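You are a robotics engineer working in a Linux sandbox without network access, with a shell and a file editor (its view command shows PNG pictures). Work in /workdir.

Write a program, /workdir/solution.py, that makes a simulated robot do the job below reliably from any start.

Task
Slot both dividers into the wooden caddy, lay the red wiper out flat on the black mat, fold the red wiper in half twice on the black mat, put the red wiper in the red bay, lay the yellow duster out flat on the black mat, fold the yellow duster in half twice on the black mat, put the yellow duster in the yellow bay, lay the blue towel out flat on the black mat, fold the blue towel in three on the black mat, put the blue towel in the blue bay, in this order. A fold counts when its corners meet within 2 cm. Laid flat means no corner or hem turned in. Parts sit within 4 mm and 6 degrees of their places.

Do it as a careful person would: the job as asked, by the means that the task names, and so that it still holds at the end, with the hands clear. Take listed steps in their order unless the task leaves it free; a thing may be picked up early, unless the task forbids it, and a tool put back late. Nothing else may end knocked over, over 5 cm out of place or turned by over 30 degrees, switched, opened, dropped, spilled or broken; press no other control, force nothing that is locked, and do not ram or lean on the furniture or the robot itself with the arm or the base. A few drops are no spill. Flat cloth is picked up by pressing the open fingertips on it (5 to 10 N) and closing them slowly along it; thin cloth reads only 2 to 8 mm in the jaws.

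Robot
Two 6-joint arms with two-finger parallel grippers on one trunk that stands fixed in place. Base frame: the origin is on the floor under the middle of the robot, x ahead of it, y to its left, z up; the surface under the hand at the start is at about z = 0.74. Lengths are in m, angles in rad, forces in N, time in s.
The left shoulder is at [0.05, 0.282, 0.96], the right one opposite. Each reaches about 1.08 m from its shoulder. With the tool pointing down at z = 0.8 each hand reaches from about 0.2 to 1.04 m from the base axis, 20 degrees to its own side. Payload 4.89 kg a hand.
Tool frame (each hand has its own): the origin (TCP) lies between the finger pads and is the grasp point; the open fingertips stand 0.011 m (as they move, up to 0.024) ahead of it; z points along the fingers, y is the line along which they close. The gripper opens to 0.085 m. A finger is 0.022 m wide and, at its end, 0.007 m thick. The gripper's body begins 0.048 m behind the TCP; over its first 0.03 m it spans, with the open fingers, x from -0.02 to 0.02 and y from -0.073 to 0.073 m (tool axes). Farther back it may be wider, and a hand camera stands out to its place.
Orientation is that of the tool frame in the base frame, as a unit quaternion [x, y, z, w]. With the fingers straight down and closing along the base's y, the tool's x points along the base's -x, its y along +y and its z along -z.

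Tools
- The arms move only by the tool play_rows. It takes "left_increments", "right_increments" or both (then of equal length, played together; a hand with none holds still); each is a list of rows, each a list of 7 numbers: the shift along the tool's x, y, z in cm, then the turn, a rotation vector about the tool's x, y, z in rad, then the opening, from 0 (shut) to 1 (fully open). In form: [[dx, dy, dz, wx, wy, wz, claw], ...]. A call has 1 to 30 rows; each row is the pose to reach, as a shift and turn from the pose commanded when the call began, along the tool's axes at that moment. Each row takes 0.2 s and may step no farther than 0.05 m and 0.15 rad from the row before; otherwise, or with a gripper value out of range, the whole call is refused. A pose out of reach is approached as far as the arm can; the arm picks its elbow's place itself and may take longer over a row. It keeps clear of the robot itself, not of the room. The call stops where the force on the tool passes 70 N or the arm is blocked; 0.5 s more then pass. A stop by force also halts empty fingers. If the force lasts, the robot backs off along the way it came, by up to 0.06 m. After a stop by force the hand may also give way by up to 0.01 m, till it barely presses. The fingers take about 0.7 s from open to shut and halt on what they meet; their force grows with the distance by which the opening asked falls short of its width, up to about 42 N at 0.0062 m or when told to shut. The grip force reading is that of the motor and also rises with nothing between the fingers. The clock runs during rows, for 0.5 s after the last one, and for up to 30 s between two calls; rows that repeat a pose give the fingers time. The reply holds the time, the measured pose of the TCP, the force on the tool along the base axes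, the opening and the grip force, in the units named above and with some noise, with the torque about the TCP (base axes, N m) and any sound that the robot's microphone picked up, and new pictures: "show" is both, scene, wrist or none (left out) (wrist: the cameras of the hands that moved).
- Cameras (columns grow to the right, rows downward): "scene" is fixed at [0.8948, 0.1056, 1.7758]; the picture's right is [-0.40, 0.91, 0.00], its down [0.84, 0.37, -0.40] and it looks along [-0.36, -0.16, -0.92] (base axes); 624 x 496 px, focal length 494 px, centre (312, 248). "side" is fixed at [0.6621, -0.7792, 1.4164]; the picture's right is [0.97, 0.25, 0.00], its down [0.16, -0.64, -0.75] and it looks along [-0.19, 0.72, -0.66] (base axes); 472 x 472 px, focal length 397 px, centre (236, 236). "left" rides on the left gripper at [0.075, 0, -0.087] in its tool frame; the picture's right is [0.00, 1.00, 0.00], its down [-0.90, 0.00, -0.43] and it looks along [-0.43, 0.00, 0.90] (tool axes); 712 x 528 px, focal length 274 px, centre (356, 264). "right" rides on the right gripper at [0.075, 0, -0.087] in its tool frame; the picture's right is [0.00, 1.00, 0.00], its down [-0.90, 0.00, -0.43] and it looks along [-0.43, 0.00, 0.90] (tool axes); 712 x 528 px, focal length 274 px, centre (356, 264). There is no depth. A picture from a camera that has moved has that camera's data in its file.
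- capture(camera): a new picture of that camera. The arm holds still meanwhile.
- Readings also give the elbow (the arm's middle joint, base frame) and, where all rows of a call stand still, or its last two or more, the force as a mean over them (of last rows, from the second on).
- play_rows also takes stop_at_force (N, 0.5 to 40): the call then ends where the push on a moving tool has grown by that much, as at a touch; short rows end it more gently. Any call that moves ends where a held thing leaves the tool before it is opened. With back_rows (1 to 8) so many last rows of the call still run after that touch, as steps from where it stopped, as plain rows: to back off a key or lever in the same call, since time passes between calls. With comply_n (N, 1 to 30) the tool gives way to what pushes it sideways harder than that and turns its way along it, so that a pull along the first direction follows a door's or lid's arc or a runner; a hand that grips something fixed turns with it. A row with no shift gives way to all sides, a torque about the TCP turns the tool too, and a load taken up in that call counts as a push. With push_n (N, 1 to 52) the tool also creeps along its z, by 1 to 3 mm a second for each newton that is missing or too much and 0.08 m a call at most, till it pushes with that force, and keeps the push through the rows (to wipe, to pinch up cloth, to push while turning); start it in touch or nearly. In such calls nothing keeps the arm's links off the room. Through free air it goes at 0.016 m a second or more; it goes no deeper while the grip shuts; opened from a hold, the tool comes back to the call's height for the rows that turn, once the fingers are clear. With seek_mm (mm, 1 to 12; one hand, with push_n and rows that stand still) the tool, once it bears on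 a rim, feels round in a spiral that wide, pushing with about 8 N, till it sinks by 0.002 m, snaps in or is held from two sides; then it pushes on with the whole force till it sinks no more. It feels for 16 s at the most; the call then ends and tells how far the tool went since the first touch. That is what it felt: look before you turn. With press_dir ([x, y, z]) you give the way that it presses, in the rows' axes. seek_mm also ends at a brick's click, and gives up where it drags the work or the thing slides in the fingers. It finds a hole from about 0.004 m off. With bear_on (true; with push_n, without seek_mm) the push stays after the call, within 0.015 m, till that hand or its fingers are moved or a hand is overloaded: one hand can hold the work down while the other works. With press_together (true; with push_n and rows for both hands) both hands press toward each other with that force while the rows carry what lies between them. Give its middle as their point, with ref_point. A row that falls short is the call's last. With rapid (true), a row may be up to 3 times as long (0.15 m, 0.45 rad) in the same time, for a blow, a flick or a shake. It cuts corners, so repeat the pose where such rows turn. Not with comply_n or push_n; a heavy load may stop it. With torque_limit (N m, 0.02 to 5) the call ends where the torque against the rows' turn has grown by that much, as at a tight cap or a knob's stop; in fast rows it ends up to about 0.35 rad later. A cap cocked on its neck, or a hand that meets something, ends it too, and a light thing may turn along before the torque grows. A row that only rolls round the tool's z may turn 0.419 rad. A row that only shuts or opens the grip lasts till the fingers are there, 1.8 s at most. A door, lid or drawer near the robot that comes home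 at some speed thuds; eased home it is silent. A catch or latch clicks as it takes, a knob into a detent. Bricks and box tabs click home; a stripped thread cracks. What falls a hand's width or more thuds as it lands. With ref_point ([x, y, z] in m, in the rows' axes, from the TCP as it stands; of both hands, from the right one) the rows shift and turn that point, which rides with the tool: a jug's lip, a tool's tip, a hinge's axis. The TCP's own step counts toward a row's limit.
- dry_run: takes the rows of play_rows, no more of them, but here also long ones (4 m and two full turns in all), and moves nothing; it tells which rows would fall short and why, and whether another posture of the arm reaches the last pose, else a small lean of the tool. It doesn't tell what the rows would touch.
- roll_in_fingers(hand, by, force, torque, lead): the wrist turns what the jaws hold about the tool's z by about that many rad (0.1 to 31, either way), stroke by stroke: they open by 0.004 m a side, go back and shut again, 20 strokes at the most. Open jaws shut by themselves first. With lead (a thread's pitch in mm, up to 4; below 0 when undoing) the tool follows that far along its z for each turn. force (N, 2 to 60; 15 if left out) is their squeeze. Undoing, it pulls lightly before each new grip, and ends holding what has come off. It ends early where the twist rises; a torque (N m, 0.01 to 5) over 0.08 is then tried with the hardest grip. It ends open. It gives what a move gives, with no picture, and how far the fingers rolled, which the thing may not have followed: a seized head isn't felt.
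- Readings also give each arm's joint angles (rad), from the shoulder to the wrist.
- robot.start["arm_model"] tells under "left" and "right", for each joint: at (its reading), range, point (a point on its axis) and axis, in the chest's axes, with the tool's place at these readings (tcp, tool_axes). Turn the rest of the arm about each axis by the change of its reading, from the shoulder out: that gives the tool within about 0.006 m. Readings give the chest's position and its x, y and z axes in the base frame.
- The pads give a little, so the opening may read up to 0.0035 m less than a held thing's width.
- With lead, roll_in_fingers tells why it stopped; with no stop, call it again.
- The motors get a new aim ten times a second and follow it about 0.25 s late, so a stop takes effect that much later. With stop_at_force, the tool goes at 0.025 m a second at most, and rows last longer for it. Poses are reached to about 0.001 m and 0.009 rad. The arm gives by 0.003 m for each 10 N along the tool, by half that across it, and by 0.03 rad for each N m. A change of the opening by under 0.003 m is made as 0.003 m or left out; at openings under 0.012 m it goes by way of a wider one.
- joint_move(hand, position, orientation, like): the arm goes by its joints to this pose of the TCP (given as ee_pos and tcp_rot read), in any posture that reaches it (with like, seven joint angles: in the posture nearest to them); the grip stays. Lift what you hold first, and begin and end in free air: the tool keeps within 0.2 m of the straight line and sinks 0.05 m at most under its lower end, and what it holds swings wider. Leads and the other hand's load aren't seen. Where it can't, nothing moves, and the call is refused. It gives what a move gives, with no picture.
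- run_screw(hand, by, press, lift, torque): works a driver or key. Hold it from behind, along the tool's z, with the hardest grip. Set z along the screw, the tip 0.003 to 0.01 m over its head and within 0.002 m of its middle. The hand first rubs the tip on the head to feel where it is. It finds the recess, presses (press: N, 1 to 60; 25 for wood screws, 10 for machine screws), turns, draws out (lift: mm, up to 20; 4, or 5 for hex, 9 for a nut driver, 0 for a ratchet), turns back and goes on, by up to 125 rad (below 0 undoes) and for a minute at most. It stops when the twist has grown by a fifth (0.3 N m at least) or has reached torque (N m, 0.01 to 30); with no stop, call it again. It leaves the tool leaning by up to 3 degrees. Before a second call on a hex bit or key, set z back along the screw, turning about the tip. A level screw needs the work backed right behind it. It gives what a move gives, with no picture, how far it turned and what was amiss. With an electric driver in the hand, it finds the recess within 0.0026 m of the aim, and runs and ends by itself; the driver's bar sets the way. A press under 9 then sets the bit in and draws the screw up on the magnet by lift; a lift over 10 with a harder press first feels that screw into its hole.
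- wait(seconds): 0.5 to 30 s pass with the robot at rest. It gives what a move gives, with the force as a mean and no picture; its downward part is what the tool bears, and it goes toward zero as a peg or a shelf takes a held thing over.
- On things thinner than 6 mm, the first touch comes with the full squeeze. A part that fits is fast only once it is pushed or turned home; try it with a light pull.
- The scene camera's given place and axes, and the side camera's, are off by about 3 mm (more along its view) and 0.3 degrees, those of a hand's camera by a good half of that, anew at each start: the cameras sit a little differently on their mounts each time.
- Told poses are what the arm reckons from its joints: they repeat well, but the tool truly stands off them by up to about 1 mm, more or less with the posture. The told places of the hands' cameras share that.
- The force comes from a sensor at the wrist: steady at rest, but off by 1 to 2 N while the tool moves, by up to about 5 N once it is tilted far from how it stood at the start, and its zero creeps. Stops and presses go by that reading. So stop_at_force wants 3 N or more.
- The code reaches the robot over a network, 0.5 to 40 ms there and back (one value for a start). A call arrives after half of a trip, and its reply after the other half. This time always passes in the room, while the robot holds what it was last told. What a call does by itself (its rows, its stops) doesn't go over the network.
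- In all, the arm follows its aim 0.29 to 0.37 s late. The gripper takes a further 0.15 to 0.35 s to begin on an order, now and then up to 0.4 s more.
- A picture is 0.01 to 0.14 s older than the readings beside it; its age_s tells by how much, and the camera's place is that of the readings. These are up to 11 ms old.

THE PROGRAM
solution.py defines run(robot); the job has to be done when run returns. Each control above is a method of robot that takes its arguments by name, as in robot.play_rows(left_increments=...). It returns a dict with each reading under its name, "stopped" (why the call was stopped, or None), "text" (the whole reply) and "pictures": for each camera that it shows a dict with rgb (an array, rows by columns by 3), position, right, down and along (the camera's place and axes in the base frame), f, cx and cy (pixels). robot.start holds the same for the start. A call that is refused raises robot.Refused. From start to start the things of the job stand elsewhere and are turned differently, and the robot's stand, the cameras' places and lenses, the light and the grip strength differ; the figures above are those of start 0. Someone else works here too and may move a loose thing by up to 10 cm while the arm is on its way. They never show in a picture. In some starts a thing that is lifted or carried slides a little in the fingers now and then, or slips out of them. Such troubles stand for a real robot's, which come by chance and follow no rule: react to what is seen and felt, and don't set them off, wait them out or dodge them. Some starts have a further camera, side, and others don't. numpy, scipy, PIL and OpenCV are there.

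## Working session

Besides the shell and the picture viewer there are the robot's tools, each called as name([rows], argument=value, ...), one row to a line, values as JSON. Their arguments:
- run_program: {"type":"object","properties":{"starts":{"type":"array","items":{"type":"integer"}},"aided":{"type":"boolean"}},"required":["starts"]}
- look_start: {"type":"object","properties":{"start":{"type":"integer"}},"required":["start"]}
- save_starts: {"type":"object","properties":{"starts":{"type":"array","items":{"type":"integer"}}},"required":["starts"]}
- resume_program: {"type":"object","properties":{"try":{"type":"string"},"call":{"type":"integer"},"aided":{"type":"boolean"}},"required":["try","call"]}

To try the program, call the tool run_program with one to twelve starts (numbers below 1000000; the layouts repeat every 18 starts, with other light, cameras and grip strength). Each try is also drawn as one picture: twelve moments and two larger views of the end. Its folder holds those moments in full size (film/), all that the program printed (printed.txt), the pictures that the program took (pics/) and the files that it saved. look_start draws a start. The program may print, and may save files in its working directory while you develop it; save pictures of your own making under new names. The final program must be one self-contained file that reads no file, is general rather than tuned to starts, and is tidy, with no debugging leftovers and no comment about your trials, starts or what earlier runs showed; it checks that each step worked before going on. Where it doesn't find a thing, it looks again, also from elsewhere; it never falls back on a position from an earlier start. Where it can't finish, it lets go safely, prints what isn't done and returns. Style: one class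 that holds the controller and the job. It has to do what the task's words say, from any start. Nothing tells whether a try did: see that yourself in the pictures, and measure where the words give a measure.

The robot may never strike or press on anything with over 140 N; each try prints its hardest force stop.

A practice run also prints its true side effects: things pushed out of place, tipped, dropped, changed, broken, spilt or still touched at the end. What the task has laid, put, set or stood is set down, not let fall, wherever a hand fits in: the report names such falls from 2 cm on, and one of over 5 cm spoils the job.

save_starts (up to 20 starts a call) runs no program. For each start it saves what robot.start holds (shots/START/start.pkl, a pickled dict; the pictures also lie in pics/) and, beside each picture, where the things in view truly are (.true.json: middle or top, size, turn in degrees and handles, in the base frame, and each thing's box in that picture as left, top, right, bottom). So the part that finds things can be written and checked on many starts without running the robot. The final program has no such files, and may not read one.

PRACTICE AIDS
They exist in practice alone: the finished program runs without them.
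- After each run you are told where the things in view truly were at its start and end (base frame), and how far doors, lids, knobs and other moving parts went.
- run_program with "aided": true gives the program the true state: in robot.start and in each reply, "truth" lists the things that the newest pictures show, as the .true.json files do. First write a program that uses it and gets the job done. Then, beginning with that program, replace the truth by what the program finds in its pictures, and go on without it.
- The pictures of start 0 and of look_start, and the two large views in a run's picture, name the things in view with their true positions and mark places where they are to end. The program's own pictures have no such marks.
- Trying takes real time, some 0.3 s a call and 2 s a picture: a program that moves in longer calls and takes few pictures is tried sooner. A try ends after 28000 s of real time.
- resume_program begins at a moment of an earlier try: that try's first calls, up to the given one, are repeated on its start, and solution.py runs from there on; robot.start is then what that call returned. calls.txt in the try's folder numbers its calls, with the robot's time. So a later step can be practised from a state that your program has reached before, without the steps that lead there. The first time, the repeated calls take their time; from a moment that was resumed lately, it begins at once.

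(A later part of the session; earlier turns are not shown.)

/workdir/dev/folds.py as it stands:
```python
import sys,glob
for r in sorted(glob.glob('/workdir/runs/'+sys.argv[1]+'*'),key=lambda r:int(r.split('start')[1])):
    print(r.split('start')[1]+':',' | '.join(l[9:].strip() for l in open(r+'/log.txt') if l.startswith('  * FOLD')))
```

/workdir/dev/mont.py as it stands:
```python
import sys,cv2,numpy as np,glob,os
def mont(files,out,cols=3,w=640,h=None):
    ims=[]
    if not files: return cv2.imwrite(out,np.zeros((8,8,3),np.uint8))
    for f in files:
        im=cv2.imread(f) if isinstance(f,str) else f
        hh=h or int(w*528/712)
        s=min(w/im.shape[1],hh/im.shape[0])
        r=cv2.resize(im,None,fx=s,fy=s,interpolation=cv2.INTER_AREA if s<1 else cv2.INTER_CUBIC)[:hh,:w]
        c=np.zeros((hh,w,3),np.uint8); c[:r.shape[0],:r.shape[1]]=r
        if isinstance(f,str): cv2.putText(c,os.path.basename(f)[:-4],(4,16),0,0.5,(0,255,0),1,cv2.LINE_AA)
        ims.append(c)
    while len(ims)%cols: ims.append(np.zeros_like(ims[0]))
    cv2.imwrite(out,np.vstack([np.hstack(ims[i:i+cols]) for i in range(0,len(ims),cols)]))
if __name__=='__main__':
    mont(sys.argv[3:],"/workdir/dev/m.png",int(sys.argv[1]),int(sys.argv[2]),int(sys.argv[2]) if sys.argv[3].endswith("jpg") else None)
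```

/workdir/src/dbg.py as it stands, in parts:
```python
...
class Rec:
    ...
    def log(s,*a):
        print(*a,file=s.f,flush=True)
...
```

```bash
cd /workdir; for r in 116_start0 116_start5; do grep -n -B9 -A3 "out of reach" runs/$r/log.txt | cut -c1-330 | grep -v HANG | head -40; echo; done
```

```text
331-#244 402.5 capture{'camera': 'right'}
333-#245 407.4 {'rapid': True} | L [0.6003,0.0298,1.1759] F[-0.5,0.0,-0.1] o1.6 | R [0.5064,-0.1455,0.9699] F[0.1,-1.4,-0.8] o46.0
334-#246 408.5  | R [0.546,-0.0758,0.9702] F[-0.6,-1.4,-1.1] o46.0
335-  * ACT Sh227
336-#247 411.6  | R [0.5707,-0.0324,0.9703] F[-0.2,-1.4,-1.1] o1.6
337-#248 415.3  | L [0.6007,0.0935,1.0993] F[-0.1,0.1,0.4] o1.6 | R [0.5994,-0.0933,1.1008] F[-0.1,0.5,-0.4] o1.6
338-#249 416.9 {'stop_at_force': 3} | L [0.6006,0.1021,1.1] F[0.0,-1.6,-0.2] o1.6 | R [0.5992,-0.1011,1.1001] F[-0.4,2.3,-0.3] o1.6 STOP stopped in row 5 (left hand): the force on the tool changed by as much as was asked; the commanded pose now li
339-#250 417.8  | L [0.6009,0.0993,1.0998] F[-0.2,0.7,-0.2] o1.6 | R [0.5998,-0.0985,1.1002] F[-0.7,0.4,-0.4] o1.6
340:#251 419.5 {'rapid': True} | L [0.5993,0.0848,1.073] F[0.8,-3.5,3.7] o1.6 | R [0.5998,-0.0582,1.2045] F[-0.2,3.7,-4.5] o1.6 TXT left hand out of reach, approached as far as the arm can: row 5 (row 5: joint 6 at its end (1 is at the shoulder); short by 0.021 m and 0.175 rad)
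341:  * TROUBLE a pose is out of reach
342-#252 420.4  | L [0.5992,0.0849,1.0731] F[0.7,-3.6,4.0] o1.6 | R [0.5997,-0.0581,1.2049] F[-0.5,3.6,-4.7] o1.6
343:#253 421.5  | L [0.555,0.1053,1.0656] F[0.3,-0.7,-0.2] o1.6 | R [0.5358,-0.0281,1.1607] F[0.0,0.4,-0.2] o1.6 TXT left hand out of reach, approached as far as the arm can: row 2 (row 2: joint 6 at its end (1 is at the shoulder); short by 0.025 m and 0.017 rad)
344:  * TROUBLE a pose is out of reach
345-#254 423.6  | L [0.5548,0.0965,1.1186] F[0.5,-0.2,-0.9] o40.4 | R [0.5361,-0.0998,1.213] F[-0.6,0.1,-0.3] o40.8
346-#255 427.3 {'rapid': True} | L [0.4121,0.1223,1.0606] F[0.3,0.3,0.3] o85.2 | R [0.442,-0.2545,1.0143] F[0.0,0.2,0.4] o85.2
347-#256 427.3 capture{'camera': 'left'}

412-#301 502.3 capture{'camera': 'right'}
414-#302 507.4 {'rapid': True} | L [0.599,0.0302,1.1819] F[0.7,-1.0,-0.3] o1.7 | R [0.5213,-0.1264,0.971] F[-0.3,3.7,1.4] o46.0
415-#303 508.5  | R [0.561,-0.0569,0.9708] F[0.2,2.8,1.0] o46.0
416-  * ACT Sh225
417-#304 511.8  | R [0.5855,-0.0137,0.9708] F[0.1,3.0,1.1] o2.1
418-#305 515.6  | L [0.5992,0.0931,1.1013] F[1.1,-1.1,-0.2] o1.7 | R [0.5998,-0.0913,1.1019] F[-0.1,0.1,-0.5] o2.1
419-#306 517.1 {'stop_at_force': 3} | L [0.5997,0.1005,1.1013] F[0.3,-2.5,0.2] o1.7 | R [0.5997,-0.0982,1.101] F[0.2,1.1,-0.8] o2.1 STOP stopped in row 5 (right hand): the force on the tool changed by as much as was asked; the commanded pose now l
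420-#307 518.0  | L [0.6,0.0983,1.1014] F[0.4,-1.4,-0.3] o1.7 | R [0.6002,-0.0957,1.1011] F[-0.3,-0.1,-0.1] o2.1
421:#308 519.7 {'rapid': True} | L [0.5995,0.0846,1.0734] F[1.1,-0.3,0.4] o1.7 | R [0.5994,-0.0576,1.2048] F[-0.1,0.3,-0.7] o2.1 TXT left hand out of reach, approached as far as the arm can: row 5 (row 5: joint 6 at its end (1 is at the shoulder); short by 0.02 m and 0.175 rad)
422:  * TROUBLE a pose is out of reach
423-#309 520.6  | L [0.5993,0.0845,1.0734] F[0.7,-0.2,0.1] o1.7 | R [0.5994,-0.0578,1.2052] F[-0.2,0.1,-0.4] o2.1
424:#310 521.8  | L [0.5557,0.1041,1.0674] F[0.6,-0.8,0.0] o1.7 | R [0.5352,-0.026,1.1598] F[-0.1,-0.2,-0.2] o2.1 TXT left hand out of reach, approached as far as the arm can: row 2 (row 2: joint 6 at its end (1 is at the shoulder); short by 0.025 m and 0.017 rad)
425:  * TROUBLE a pose is out of reach
426-#311 523.9  | L [0.5545,0.0956,1.1205] F[0.7,-0.8,-1.0] o39.7 | R [0.5361,-0.0981,1.2127] F[0.1,0.4,-0.6] o39.9
427-#312 527.5 {'rapid': True} | L [0.4134,0.1225,1.06] F[0.6,-1.7,-0.4] o85.3 | R [0.4439,-0.2552,1.0138] F[-0.2,0.3,0.0] o84.8
428-#313 527.5 capture{'camera': 'left'}
```

```bash
cd /workdir; cat dev/vv.py; python3 dev/vv.py 6 330 116_start2:60:420
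```

```text
import glob,sys,cv2,numpy as np
cols,w=int(sys.argv[1]),int(sys.argv[2]); I=[]
for a in sys.argv[3:]:
    r,lo,hi=(a.split(':')+['0','9999'])[:3] if a.count(':')==2 else (a,0,9999)
    for f in sorted(glob.glob(f'/workdir/runs/{r}/v[0-9]*.jpg'),key=lambda f:int(f.split('/v')[-1][:-4])):
        if int(lo)<=int(f.split('/v')[-1][:-4])<=int(hi):
            im=cv2.imread(f); c=cv2.resize(im[140:520,140:520],(w,w),interpolation=cv2.INTER_AREA)
            cv2.putText(c,r.split('start')[1]+':'+f.split('/v')[-1][:-4],(2,12),0,.4,(0,255,255),1,cv2.LINE_AA); I.append(c)
I+=[I[0]*0]*(-len(I)%cols)
cv2.imwrite('/workdir/dev/m.png',np.vstack([np.hstack(I[i:i+cols]) for i in range(0,len(I),cols)]))
```

View /workdir/dev/m.png

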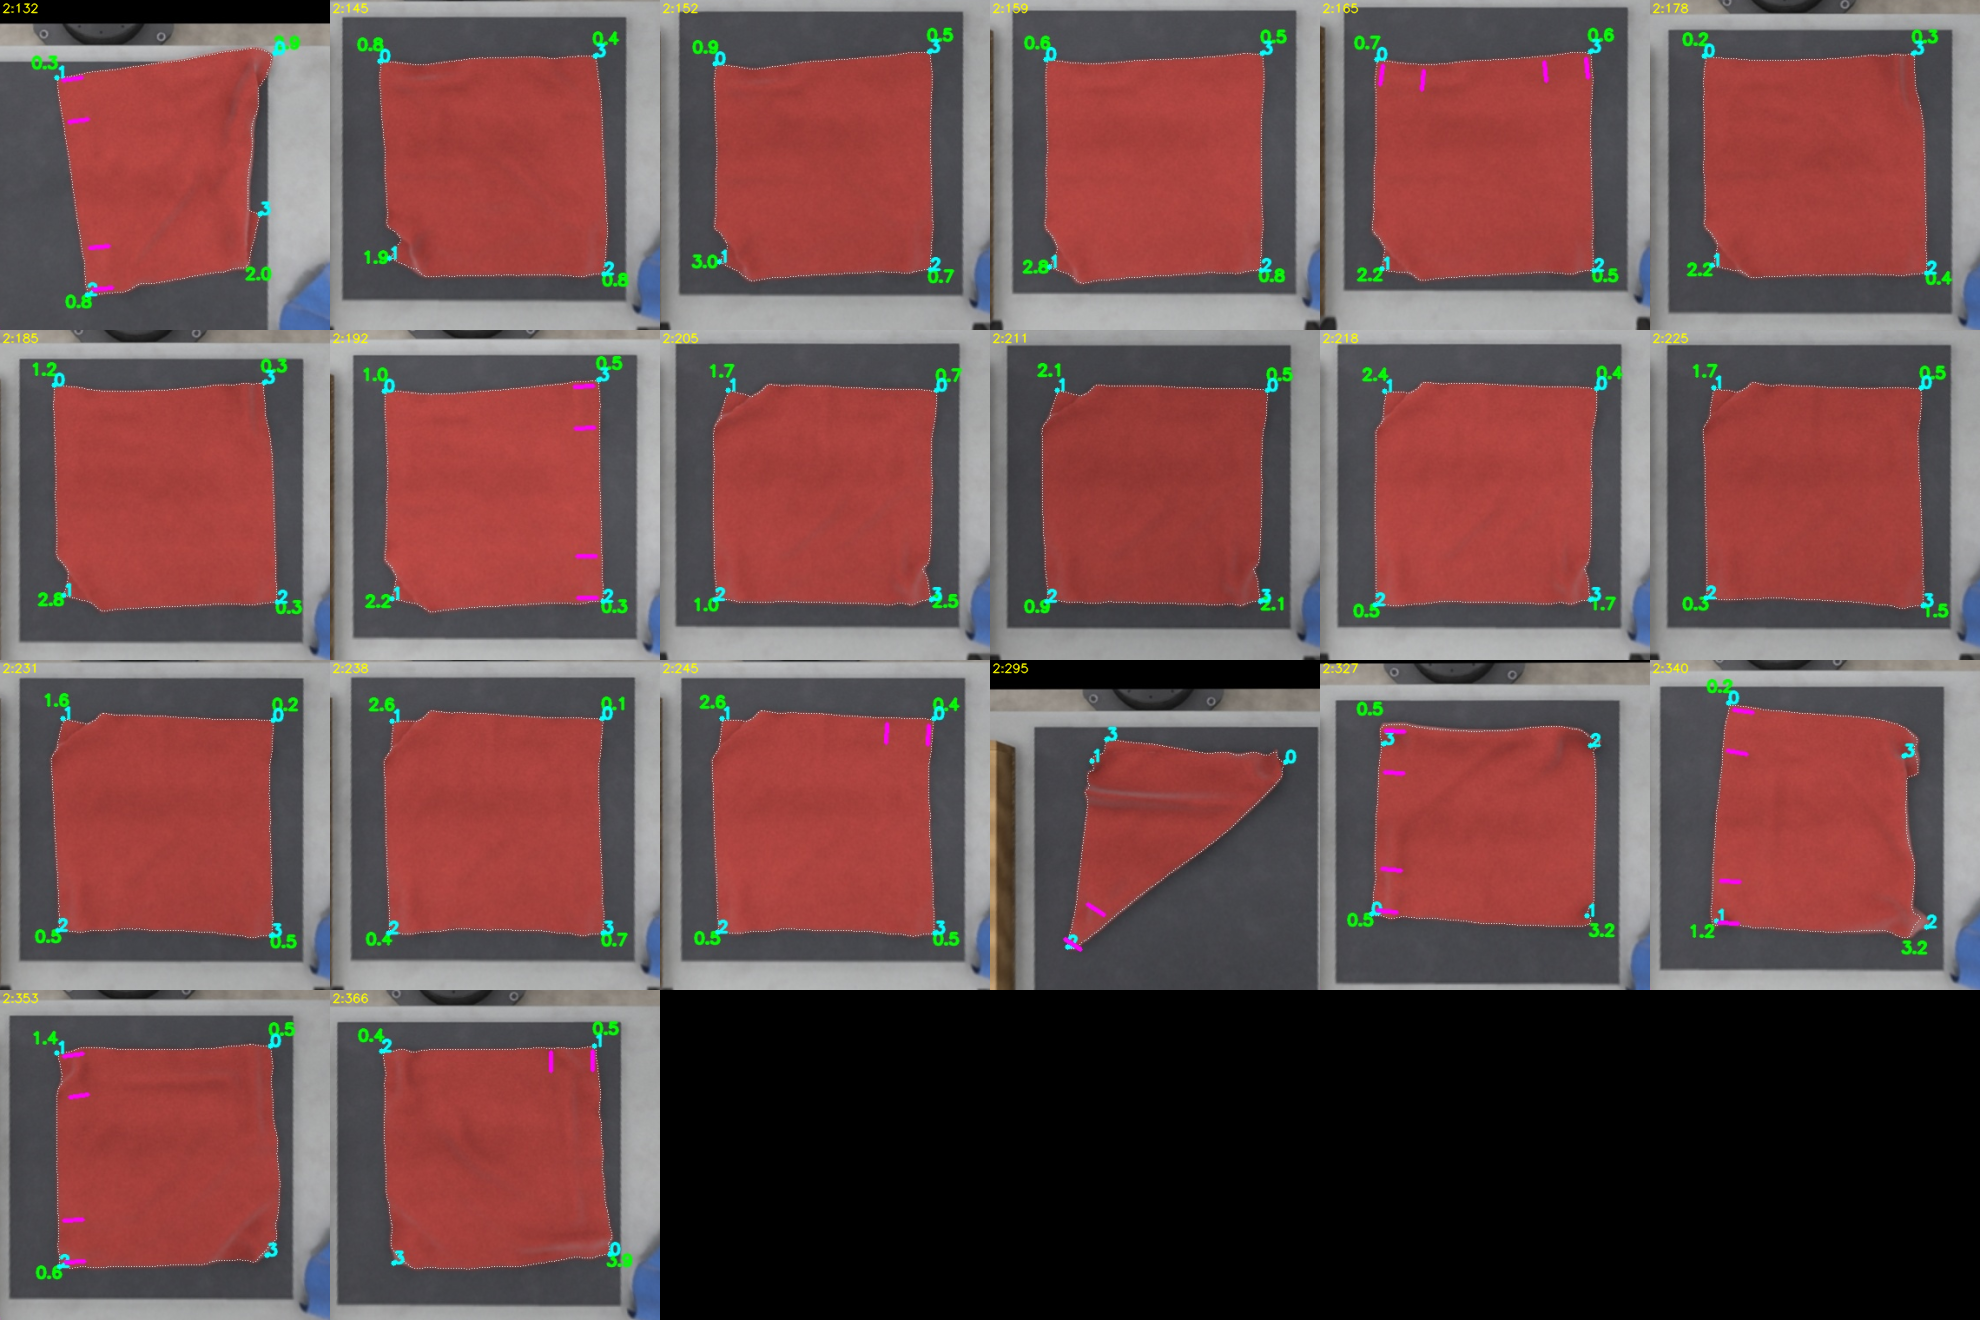

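```bash
cd /workdir; grep -E "FLAT|ACT|truth|SEE" runs/116_start2/log.txt | cut -c1-200 | sed -n 8,75p
```

```text
  * SEE red  n0.0
  * ACT Sh220
  * SEE red  n0.0
  * ACT Lo319
  * SEE red  n1.7 d305 F3
  * ACT Sh194
  * truth red 0.82 0.763 [[0.339, 0.247, 0.741], [0.367, -0.004, 0.747], [0.617, 0.031, 0.745], [0.524, 0.23, 0.745]]
  * SEE red  n1.7 d165 F5 A532 82%
  * ACT P
  * truth red 0.95 0.762 [[0.399, -0.044, 0.745], [0.626, -0.033, 0.746], [0.644, 0.214, 0.745], [0.393, 0.204, 0.745]]
  * SEE red  o2.7/3.7 d161 F3 A618 95%
  * FLAT [21, 6, 8, 25, 34, 10] [15, 6, 5, 4] 11
  * ACT s4:26
  * truth red 0.93 0.756 [[0.409, -0.046, 0.745], [0.637, -0.041, 0.746], [0.646, 0.202, 0.745], [0.395, 0.201, 0.745]]
  * SEE red  A605 93%
  * FLAT [24, 7, 7, 29, 23, 25] [17, 3, 3, 2] 12
  * ACT s3:30
  * truth red 0.93 0.753 [[0.405, -0.049, 0.745], [0.644, -0.045, 0.746], [0.648, 0.199, 0.745], [0.398, 0.2, 0.745]]
  * SEE red  A613 93%
  * FLAT [20, 8, 7, 20, 18, 22] [16, 2, 1, 3] 12
  * ACT s0:21
  * truth red 0.95 0.753 [[0.409, -0.05, 0.745], [0.65, -0.044, 0.748], [0.652, 0.2, 0.745], [0.4, 0.196, 0.745]]
  * SEE red  A614 95%
  * FLAT [16, 5, 9, 22, 17, 20] [15, 1, 1, 1] 10
  * ACT P
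  * truth red 0.95 0.755 [[0.379, -0.046, 0.745], [0.62, -0.037, 0.747], [0.629, 0.21, 0.745], [0.376, 0.195, 0.745]]
  * SEE red  o3.1/9.2 d168 F2 A621 95%
  * FLAT [12, 6, 14, 20, 27, 10] [13, 5, 4, 4] 11
  * ACT s3:21
  * truth red 0.95 0.753 [[0.379, -0.048, 0.745], [0.621, -0.037, 0.747], [0.629, 0.209, 0.745], [0.376, 0.194, 0.745]]
  * SEE red  A618 95%
  * FLAT [16, 5, 14, 19, 29, 10] [16, 3, 4, 3] 12
  * ACT s4:21
  * truth red 0.94 0.753 [[0.39, -0.052, 0.745], [0.629, -0.043, 0.747], [0.632, 0.2, 0.745], [0.377, 0.195, 0.745]]
  * SEE red  A610 94%
  * FLAT [17, 3, 9, 22, 18, 19] [14, 1, 0, 0] 11
  * ACT P
  * truth red 0.94 0.755 [[0.402, 0.213, 0.745], [0.402, -0.027, 0.745], [0.643, -0.042, 0.745], [0.643, 0.207, 0.745]]
  * SEE red  o2.7/2.7 d161 F3 A611 94%
  * FLAT [15, 14, 17, 20, 16, 31] [6, 4, 3, 16] 12
  * ACT s2:17
  * truth red 0.94 0.753 [[0.4, 0.212, 0.745], [0.4, -0.03, 0.745], [0.643, -0.042, 0.745], [0.643, 0.204, 0.745]]
  * SEE red  A615 94%
  * FLAT [16, 11, 15, 19, 15, 29] [5, 4, 4, 16] 12
  * ACT s3:19
  * truth red 0.95 0.753 [[0.399, 0.211, 0.745], [0.402, -0.033, 0.745], [0.648, -0.044, 0.745], [0.642, 0.204, 0.745]]
  * SEE red  A615 95%
  * FLAT [13, 11, 15, 14, 9, 28] [3, 2, 2, 13] 10
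  * ACT s5:21
  * truth red 0.94 0.753 [[0.398, 0.205, 0.745], [0.398, -0.034, 0.745], [0.64, -0.043, 0.745], [0.649, 0.207, 0.745]]
  * SEE red  A608 94%
  * FLAT [6, 6, 21, 18, 21, 17] [0, 2, 0, 11] 8
  * ACT s2:21
  * truth red 0.93 0.753 [[0.397, 0.205, 0.745], [0.395, -0.037, 0.745], [0.639, -0.043, 0.745], [0.645, 0.203, 0.745]]
  * SEE red  A609 93%
  * FLAT [10, 8, 17, 19, 21, 18] [1, 0, 2, 15] 10
  * ACT s3:19
  * truth red 0.94 0.754 [[0.396, 0.202, 0.745], [0.399, -0.04, 0.745], [0.643, -0.044, 0.745], [0.643, 0.203, 0.745]]
  * SEE red  A609 94%
  * FLAT [9, 9, 20, 16, 20, 19] [3, 0, 0, 15] 11
  * ACT s5:2
  * truth red 0.94 0.754 [[0.396, 0.203, 0.745], [0.396, -0.041, 0.745], [0.642, -0.046, 0.745], [0.643, 0.204, 0.745]]
  * SEE red  A615 94%
  * FLAT [8, 9, 19, 15, 19, 17] [2, 0, 1, 15] 9
  * ACT S
  * SEE red  o2.4
  * ACT Sh220
  * SEE red  n0.0
```

```bash
cd /workdir; python3 dev/folds.py 116 | cut -c1-1000 | head -60
```

```text
0: V1r | air L0,3 R3,0 | down L1,2 R2,0 h19 | Q258/129/255/128 a2 o2.8/2.0 d235 F2 L0,3 R1,0 h10 | c2.0 | air 2,4 6,-6 0,-4 -8,6 | land -2,-4 2,6 6,-6 -6,6 =20 h27 | down -2,-4 2,5 4,-6 -4,5 =16 h27 | Q126/132/140/130 a8 o3.2 o4.0 -3,-4 2,5 5,-6 -3,5 =15 h17 | air 2,1 5,-3 0,1 -8,1 | down -3,1 2,-1 3,1 -3,-2 =14 h23 | BAY o4.0 -3,1 2,-1 3,1 -3,-1 =14 h17 | V0y | air L-2,6 R0,-3 | down L-1,3 R1,3 h19 | Q257/128/253/129 a2 o2.0/2.0 d236 F3 L-1,4 R-1,3 h9 | c2.5 | air -1,-2 4,-4 8,1 -10,6 | land -4,-2 4,-6 -8,4 8,4 =16 h24 | down -3,-2 2,-5 -7,4 8,4 =15 h24 | Q128/130/135/136 a7 o2.0 o2.8 -4,-2 2,-6 -7,4 8,3 =16 h16 | air -1,0 4,-7 5,2 -7,4 | down -4,2 4,-8 -4,3 4,4 =15 h20
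2: 
3: V0r | air L-2,2 R-2,-8 | down L1,2 R-1,-6 h20 | Q259/126/255/126 a4 o2.8/2.8 d240 F2 L0,3 R0,-6 h12 | c-1.0 | air 5,0 -8,0 -3,0 7,0 | land -22,0 -32,0 24,1 32,0 =64 h21 | down -22,-1 -33,0 24,1 32,0 =65 h24 | Q130/130/129/133 a4 o4.6 o3.5 -23,-1 -33,0 23,1 32,-1 =65 h14 | air 4,3 -5,1 -6,-1 6,-4 | down -4,1 2,1 4,-2 -2,0 =11 h21 | BAY o3.2 -4,1 2,1 4,-2 -3,0 =12 h17 | V1y | air L0,0 R3,-6 | down L3,1 R2,-7 h19 | Q257/124/258/127 a2 o2.4/2.4 d242 F3 L3,1 R2,-7 h10 | c-0.5 | air -5,0 7,-5 7,-2 -8,7 | land 6,-2 -10,5 6,-4 -2,2 =19 h22 | down 6,-2 -10,5 6,-4 -2,2 =19 h24 | Q125/132/132/134 a5 o2.1 o2.4 6,-2 -10,5 6,-4 -2,1 =19 h14
5: V0r | air L0,1 R0,-2 | down L-1,2 R2,1 h19 | Q257/126/254/129 a2 o2.7/2.3 d233 F3 L-1,3 R1,1 h8 | c0.3 | air 12,-4 -5,6 -7,0 0,-4 | land 11,-6 -3,-2 -5,6 -4,2 =20 h26 | down 11,-6 -3,-2 -5,6 -4,1 =20 h30 | Q125/129/137/136 a9 o2.3 o3.6 12,-6 -4,-2 -4,7 -4,2 =21 h16 | air 17,-6 -6,0 -14,2 4,6 | down -6,4 15,-10 1,2 -9,4 =28 h30 | BAY o3.6 -6,5 14,-10 0,2 -8,4 =26 h27
7: V0r | air L3,-2 R6,0 | down L2,2 R5,0 h20 | Q257/129/258/127 a3 o2.4/2.4 d233 F2 L1,3 R4,-1 h11 | c-1.0 | air 2,2 6,-7 -4,3 -4,1 | land -5,1 5,3 0,-4 0,1 =10 h20 | down 6,3 -6,1 0,-4 0,1 =11 h22 | Q129/131/130/135 a2 o4.8 o3.6 -5,1 6,2 0,-4 0,0 =11 h17 | air 3,0 5,-4 -2,2 -5,2 | down -6,6 1,0 5,-1 -1,-5 =15 h25 | BAY o4.0 -6,6 1,0 5,0 0,-5 =15 h18
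9: V0r | air L8,0 R0,-1 | down L-8,2 R-57,-34 h19 | Q257/126/256/129 a5 o2.8/2.4 d236 F1 L-8,2 R-57,-33 h16 | c1.5 | air -5,8 -5,-2 5,6 4,-12 | land -6,3 5,5 5,-6 -4,-1 =19 h25 | down -6,2 5,4 4,-6 -4,-1 =19 h26 | Q129/131/131/138 a5 o3.6 o4.0 -6,3 6,4 4,-6 -4,-1 =20 h20 | down -3,3 7,3 6,-6 -11,-1 =24 h33 | air 6,-5 -27,7 11,-4 9,2 | down 7,-11 -21,8 7,4 7,-2 =37 h31 | BAY o9.2 o2.0 7,-11 -20,9 7,4 7,-2 =37 h31 | V1y | air L3,0 R0,-4 | down L3,0 R-3,-1 h18 | Q252/128/256/126 a2 o2.0/2.0 d234 F2 L3,0 R-2,-1 h8 | c1.5 | air -10,10 14,-18 14,-14 -18,22 | land -5,19 -6,-33 24,-11 -12,25 =58 h26 | down -4,19 -8,-33 24,-11 -12,25 =58 h25 | Q128/134/139/158 a21 o2.4 o8.4 -5,19 -7,-33 23,-11 -12,25 =58 h25
10: V1r | air L0,4 R2,-1 | down L0,0 R2,1 h19 | Q259/126/255/130 a3 o2.9/2.4 d239 F2 L1,0 R2,1 h8 | c-0.5 | air -2,0 2,-2 3,1 -4,2 | land 6,-2 -10,2 4,0 2,2 =17 h28 | down 5,-2 -11,2 4,0 2,1 =17 h30 | Q126/133/131/128 a3 o2.4 o5.1 4,-2 -12,2 4,0 2,0 =17 h16 | air -10,3 3,-5 5,2 2,-1 | down -1,-3 3,-3 -6,7 4,-2 =14 h24 | BAY o3.5 -1,-3 4,-3 -6,7 4,-2 =14 h22 | V0y | air L-2,-5 R-1,1 | down L3,9 R1,-1 h19 | Q254/126/258/126 a3 o1.9/2.4 d236 F2 L3,8 R1,-1 h9 | c-1.0 | air -6,1 -11,6 8,-1 9,-5 | land -10,3 8,-4 8,-4 -6,4 =20 h28 | down -13,2 7,-2 6,-1 -1,1 =20 h29 | Q122/130/131/126 a6 o1.9 o2.4 -14,3 6,-1 6,-1 2,-1 =20 h20 | air -7,0 -3,-4 6,0 5,2 | down -16,-9 9,2 8,4 -1,3 =27 h27
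11: 
12: V1r | air L-2,3 R-3,0 | down L4,-2 R6,0 h19 | Q256/125/256/132 a2 o2.2/3.0 d234 F1 L3,-2 R3,0 h8 | c-2.0 | air -5,7 -8,2 8,-6 6,-4 | land -8,-1 8,-6 -5,9 6,-1 =20 h27 | down -8,0 8,-6 6,-2 -4,7 =18 h28 | Q126/131/136/140 a7 o3.0 o3.7 -8,0 7,-6 6,-2 -4,8 =18 h22 | air -7,4 0,-3 2,0 4,-2 | down -6,3 1,0 5,-5 -1,3 =14 h21 | BAY o3.3 -6,2 1,0 5,-4 -1,2 =14 h21 | V0y | air L0,2 R-4,-1 | down L0,-2 R10,-1 h19 | Q255/128/252/128 a3 o1.9/1.9 d236 F2 L-1,0 R7,-2 h11 | c-0.5 | air -4,2 6,-4 6,-1 -8,3 | land -5,1 6,-7 6,1 -7,6 =19 h23 | down -5,0 6,-7 -6,5 6,1 =17 h22 | Q126/132/132/135 a4 o1.9 o3.0 -5,1 6,-7 6,1 -6,5 =17 h20 | air -4,4 6,-8 4,1 -6,4 | down -3,-16 -5,8 8,2 1,6 =23 h22 | BAY o2.2 -3,-16 -5,8 8,2 1,6 =23 h22 | V1b | 35 39 | down -30,133 46,133 28,-136 -44,-131 h22 | Q289/83/281/108 a8 o2.2/2.2 -42,136 62,133 32,-141 -51,-127 h27 | air -84,-60 -92,25 81,33 94,2 | down -110,-50 -108,38 108,36 110,-26 h35 | BAY o5.9 -112,-54 -128,43 120,37 122,-25 h31
14: V1r | air L-4,-4 R0,-2 | down L3,6 R0,1 h18 | Q258/127/256/127 a2 o2.9/2.9 d236 F2 L3,6 R0,0 h8 | c0.5 | air -6,4 -6,4 6,-2 7,-6 | land -8,0 7,-4 7,-2 -7,6 =18 h23 | down 7,-4 -8,0 -6,6 7,-1 =17 h25 | Q126/132/135/137 a6 o2.9 o4.9 -8,1 7,-4 7,-2 -6,6 =18 h23 | air -15,20 14,-32 9,8 -9,5 | down -4,-1 4,-3 -6,4 4,-1 =13 h21 | BAY o3.2 -3,-1 5,-3 -5,4 4,-1 =13 h18 | V0y | air L0,-1 R-13,-5 | down L0,0 R9,5 h20 | Q256/129/250/127 a2 o2.0/2.3 d235 F2 L-3,1 R5,1 h12 | c-1.5 | air -4,5 9,-6 4,0 -9,2 | land -6,6 9,-8 6,0 -9,2 =21 h25 | down -6,6 9,-8 6,0 -9,2 =21 h25 | Q128/131/127/140 a5 o2.0 o2.9 -6,6 9,-8 6,0 -9,2 =21 h24 | air 0,4 7,-6 0,2 -8,0 | down -5,5 6,-5 3,0 -5,0 =15 h22 | BAY o2.0 -4,6 6,-5 4,0 -4,0 =15 h22 | V1b | 49 49 | down 42,-140 -62,-134 -43,142 62,132 h20 | Q283/104/279/105 a5 o2.3/2.3 40,-141 -62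,-132 -40,142 63,131 h12 | air 79,44 96,-34 -71,-52 -104,40 | down 99,54 104,-48 -86,-50 -117,46 h31 | BAY o6.7 114,52 118,-50 -80,-46 -152,44 h22
15: V0r | air L-1,6 R0,-5 | down L4,4 R0,4 h18 | Q255/128/260/128 a2 o2.8/2.8 d238 F2 L2,3 R0,2 h12 | c0.8 | air 8,-1 -10,3 -6,2 8,-5 | land -9,2 7,-6 9,-1 -8,5 =19 h26 | down -9,2 6,-6 9,-1 -7,5 =18 h28 | Q127/131/131/144 a7 o3.9 o3.7 -10,2 6,-6 10,-2 -6,6 =20 h23 | air 7,-2 -10,-1 -1,3 5,0 | down -6,4 4,-2 8,-4 -6,2 =15 h26 | BAY o3.2 -5,4 4,-2 7,-4 -6,2 =14 h24 | V1y | air L3,1 R-2,1 | down L0,-1 R-3,3 h19 | Q256/126/255/126 a3 o2.1/2.1 d237 F1 L-1,-1 R-3,4 h8 | c1.3 | air -5,5 -5,-6 4,-1 5,1 | land -7,2 3,-2 -1,0 4,0 =12 h29 | down -10,4 2,-2 5,0 4,-2 =16 h29 | Q126/131/131/128 a6 o2.1 o3.2 -13,4 1,-2 6,0 5,-3 =20 h18 | air -4,3 0,-6 2,1 2,2 | down -8,3 0,1 4,2 4,-5 =15 h22 | BAY o2.3 -8,3 0,1 4,2 4,-5 =15 h15
16: V1r | air L-2,-2 R0,-1 | down L3,5 R1,0 h19 | Q258/129/256/127 a3 o2.8/2.8 d234 F3 L3,5 R0,0 h11 | c-3.2 | air -5,6 -3,0 5,-4 4,-1 | land -8,-1 5,-5 7,-1 -3,6 =15 h21 | down -8,0 5,-4 7,0 -3,6 =15 h23 | Q128/131/134/136 a5 o2.8 o4.5 -9,0 4,-4 6,-1 -2,5 =15 h17 | air -11,15 2,-6 7,-13 3,3 | down -3,0 3,-2 6,-4 -5,5 =14 h20 | BAY o4.8 -4,0 2,-2 6,-4 -6,5 =15 h20 | V0y | air L-1,1 R8,0 | down L1,-1 R-4,-1 h19 | Q255/126/258/126 a3 o2.0/2.0 d235 F3 L1,0 R-4,-1 h10 | c-1.2 | air -12,26 -18,14 16,-22 16,-18 | land -21,-22 34,-22 -10,20 -3,26 =61 h24 | down -20,-22 34,-23 -10,19 -4,26 =62 h26 | Q123/136/144/165 a29 o2.0 o8.1 -21,-22 34,-22 -10,19 -3,26 =61 h23
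```

```bash
cd /workdir; cat dev/all.py; ls runs/116_start15/f*.jpg; python3 - <<'E'
import glob,cv2,numpy as np,re
I=[]
for k in (0,3,5,7,9,10,12,14,15,16):
    L=open(f'/workdir/runs/116_start{k}/log.txt').read().split('\n'); n=0
    for l in L:
        m=re.match(r'#(\d+)',l)
        if m: n=int(m[1])
        if 'FOLD BAY' in l:
            im=cv2.imread(f'/workdir/runs/116_start{k}/f{n:03d}.jpg'); c=im[110:550,110:550].copy(); cv2.putText(c,f'{k} '+l.split()[-2],(4,24),0,.8,(0,255,0),2); I.append(cv2.resize(c,(400,400)))
I+=[I[0]*0]*(-len(I)%5)
cv2.imwrite('/workdir/dev/m.png',np.vstack([np.hstack(I[i:i+5]) for i in range(0,len(I),5)]))
E
```

```text
import sys,glob,re
sys.path.insert(0,'/workdir/dev')
from mont import mont
# all.py run cols width kinds [lo hi]
lo,hi=(int(sys.argv[5]),int(sys.argv[6])) if len(sys.argv)>6 else (0,99999)
N=lambda f:int(re.search(r'(\d+)[a-z]?\.jpg',f).group(1))
fs=[f for r in sorted(glob.glob('/workdir/runs/'+sys.argv[1]),key=lambda r:int(r.split('start')[1])) for f in sorted(glob.glob(r+'/['+sys.argv[4]+'][0-9]*.jpg'),key=N) if lo<=N(f)<=hi]
mont(fs,'/workdir/dev/m.png',int(sys.argv[2]),int(sys.argv[3]),int(sys.argv[3]))
runs/116_start15/f121.jpg
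runs/116_start15/f146.jpg
runs/116_start15/f167.jpg
runs/116_start15/f282.jpg
runs/116_start15/f307.jpg
runs/116_start15/f328.jpg
```

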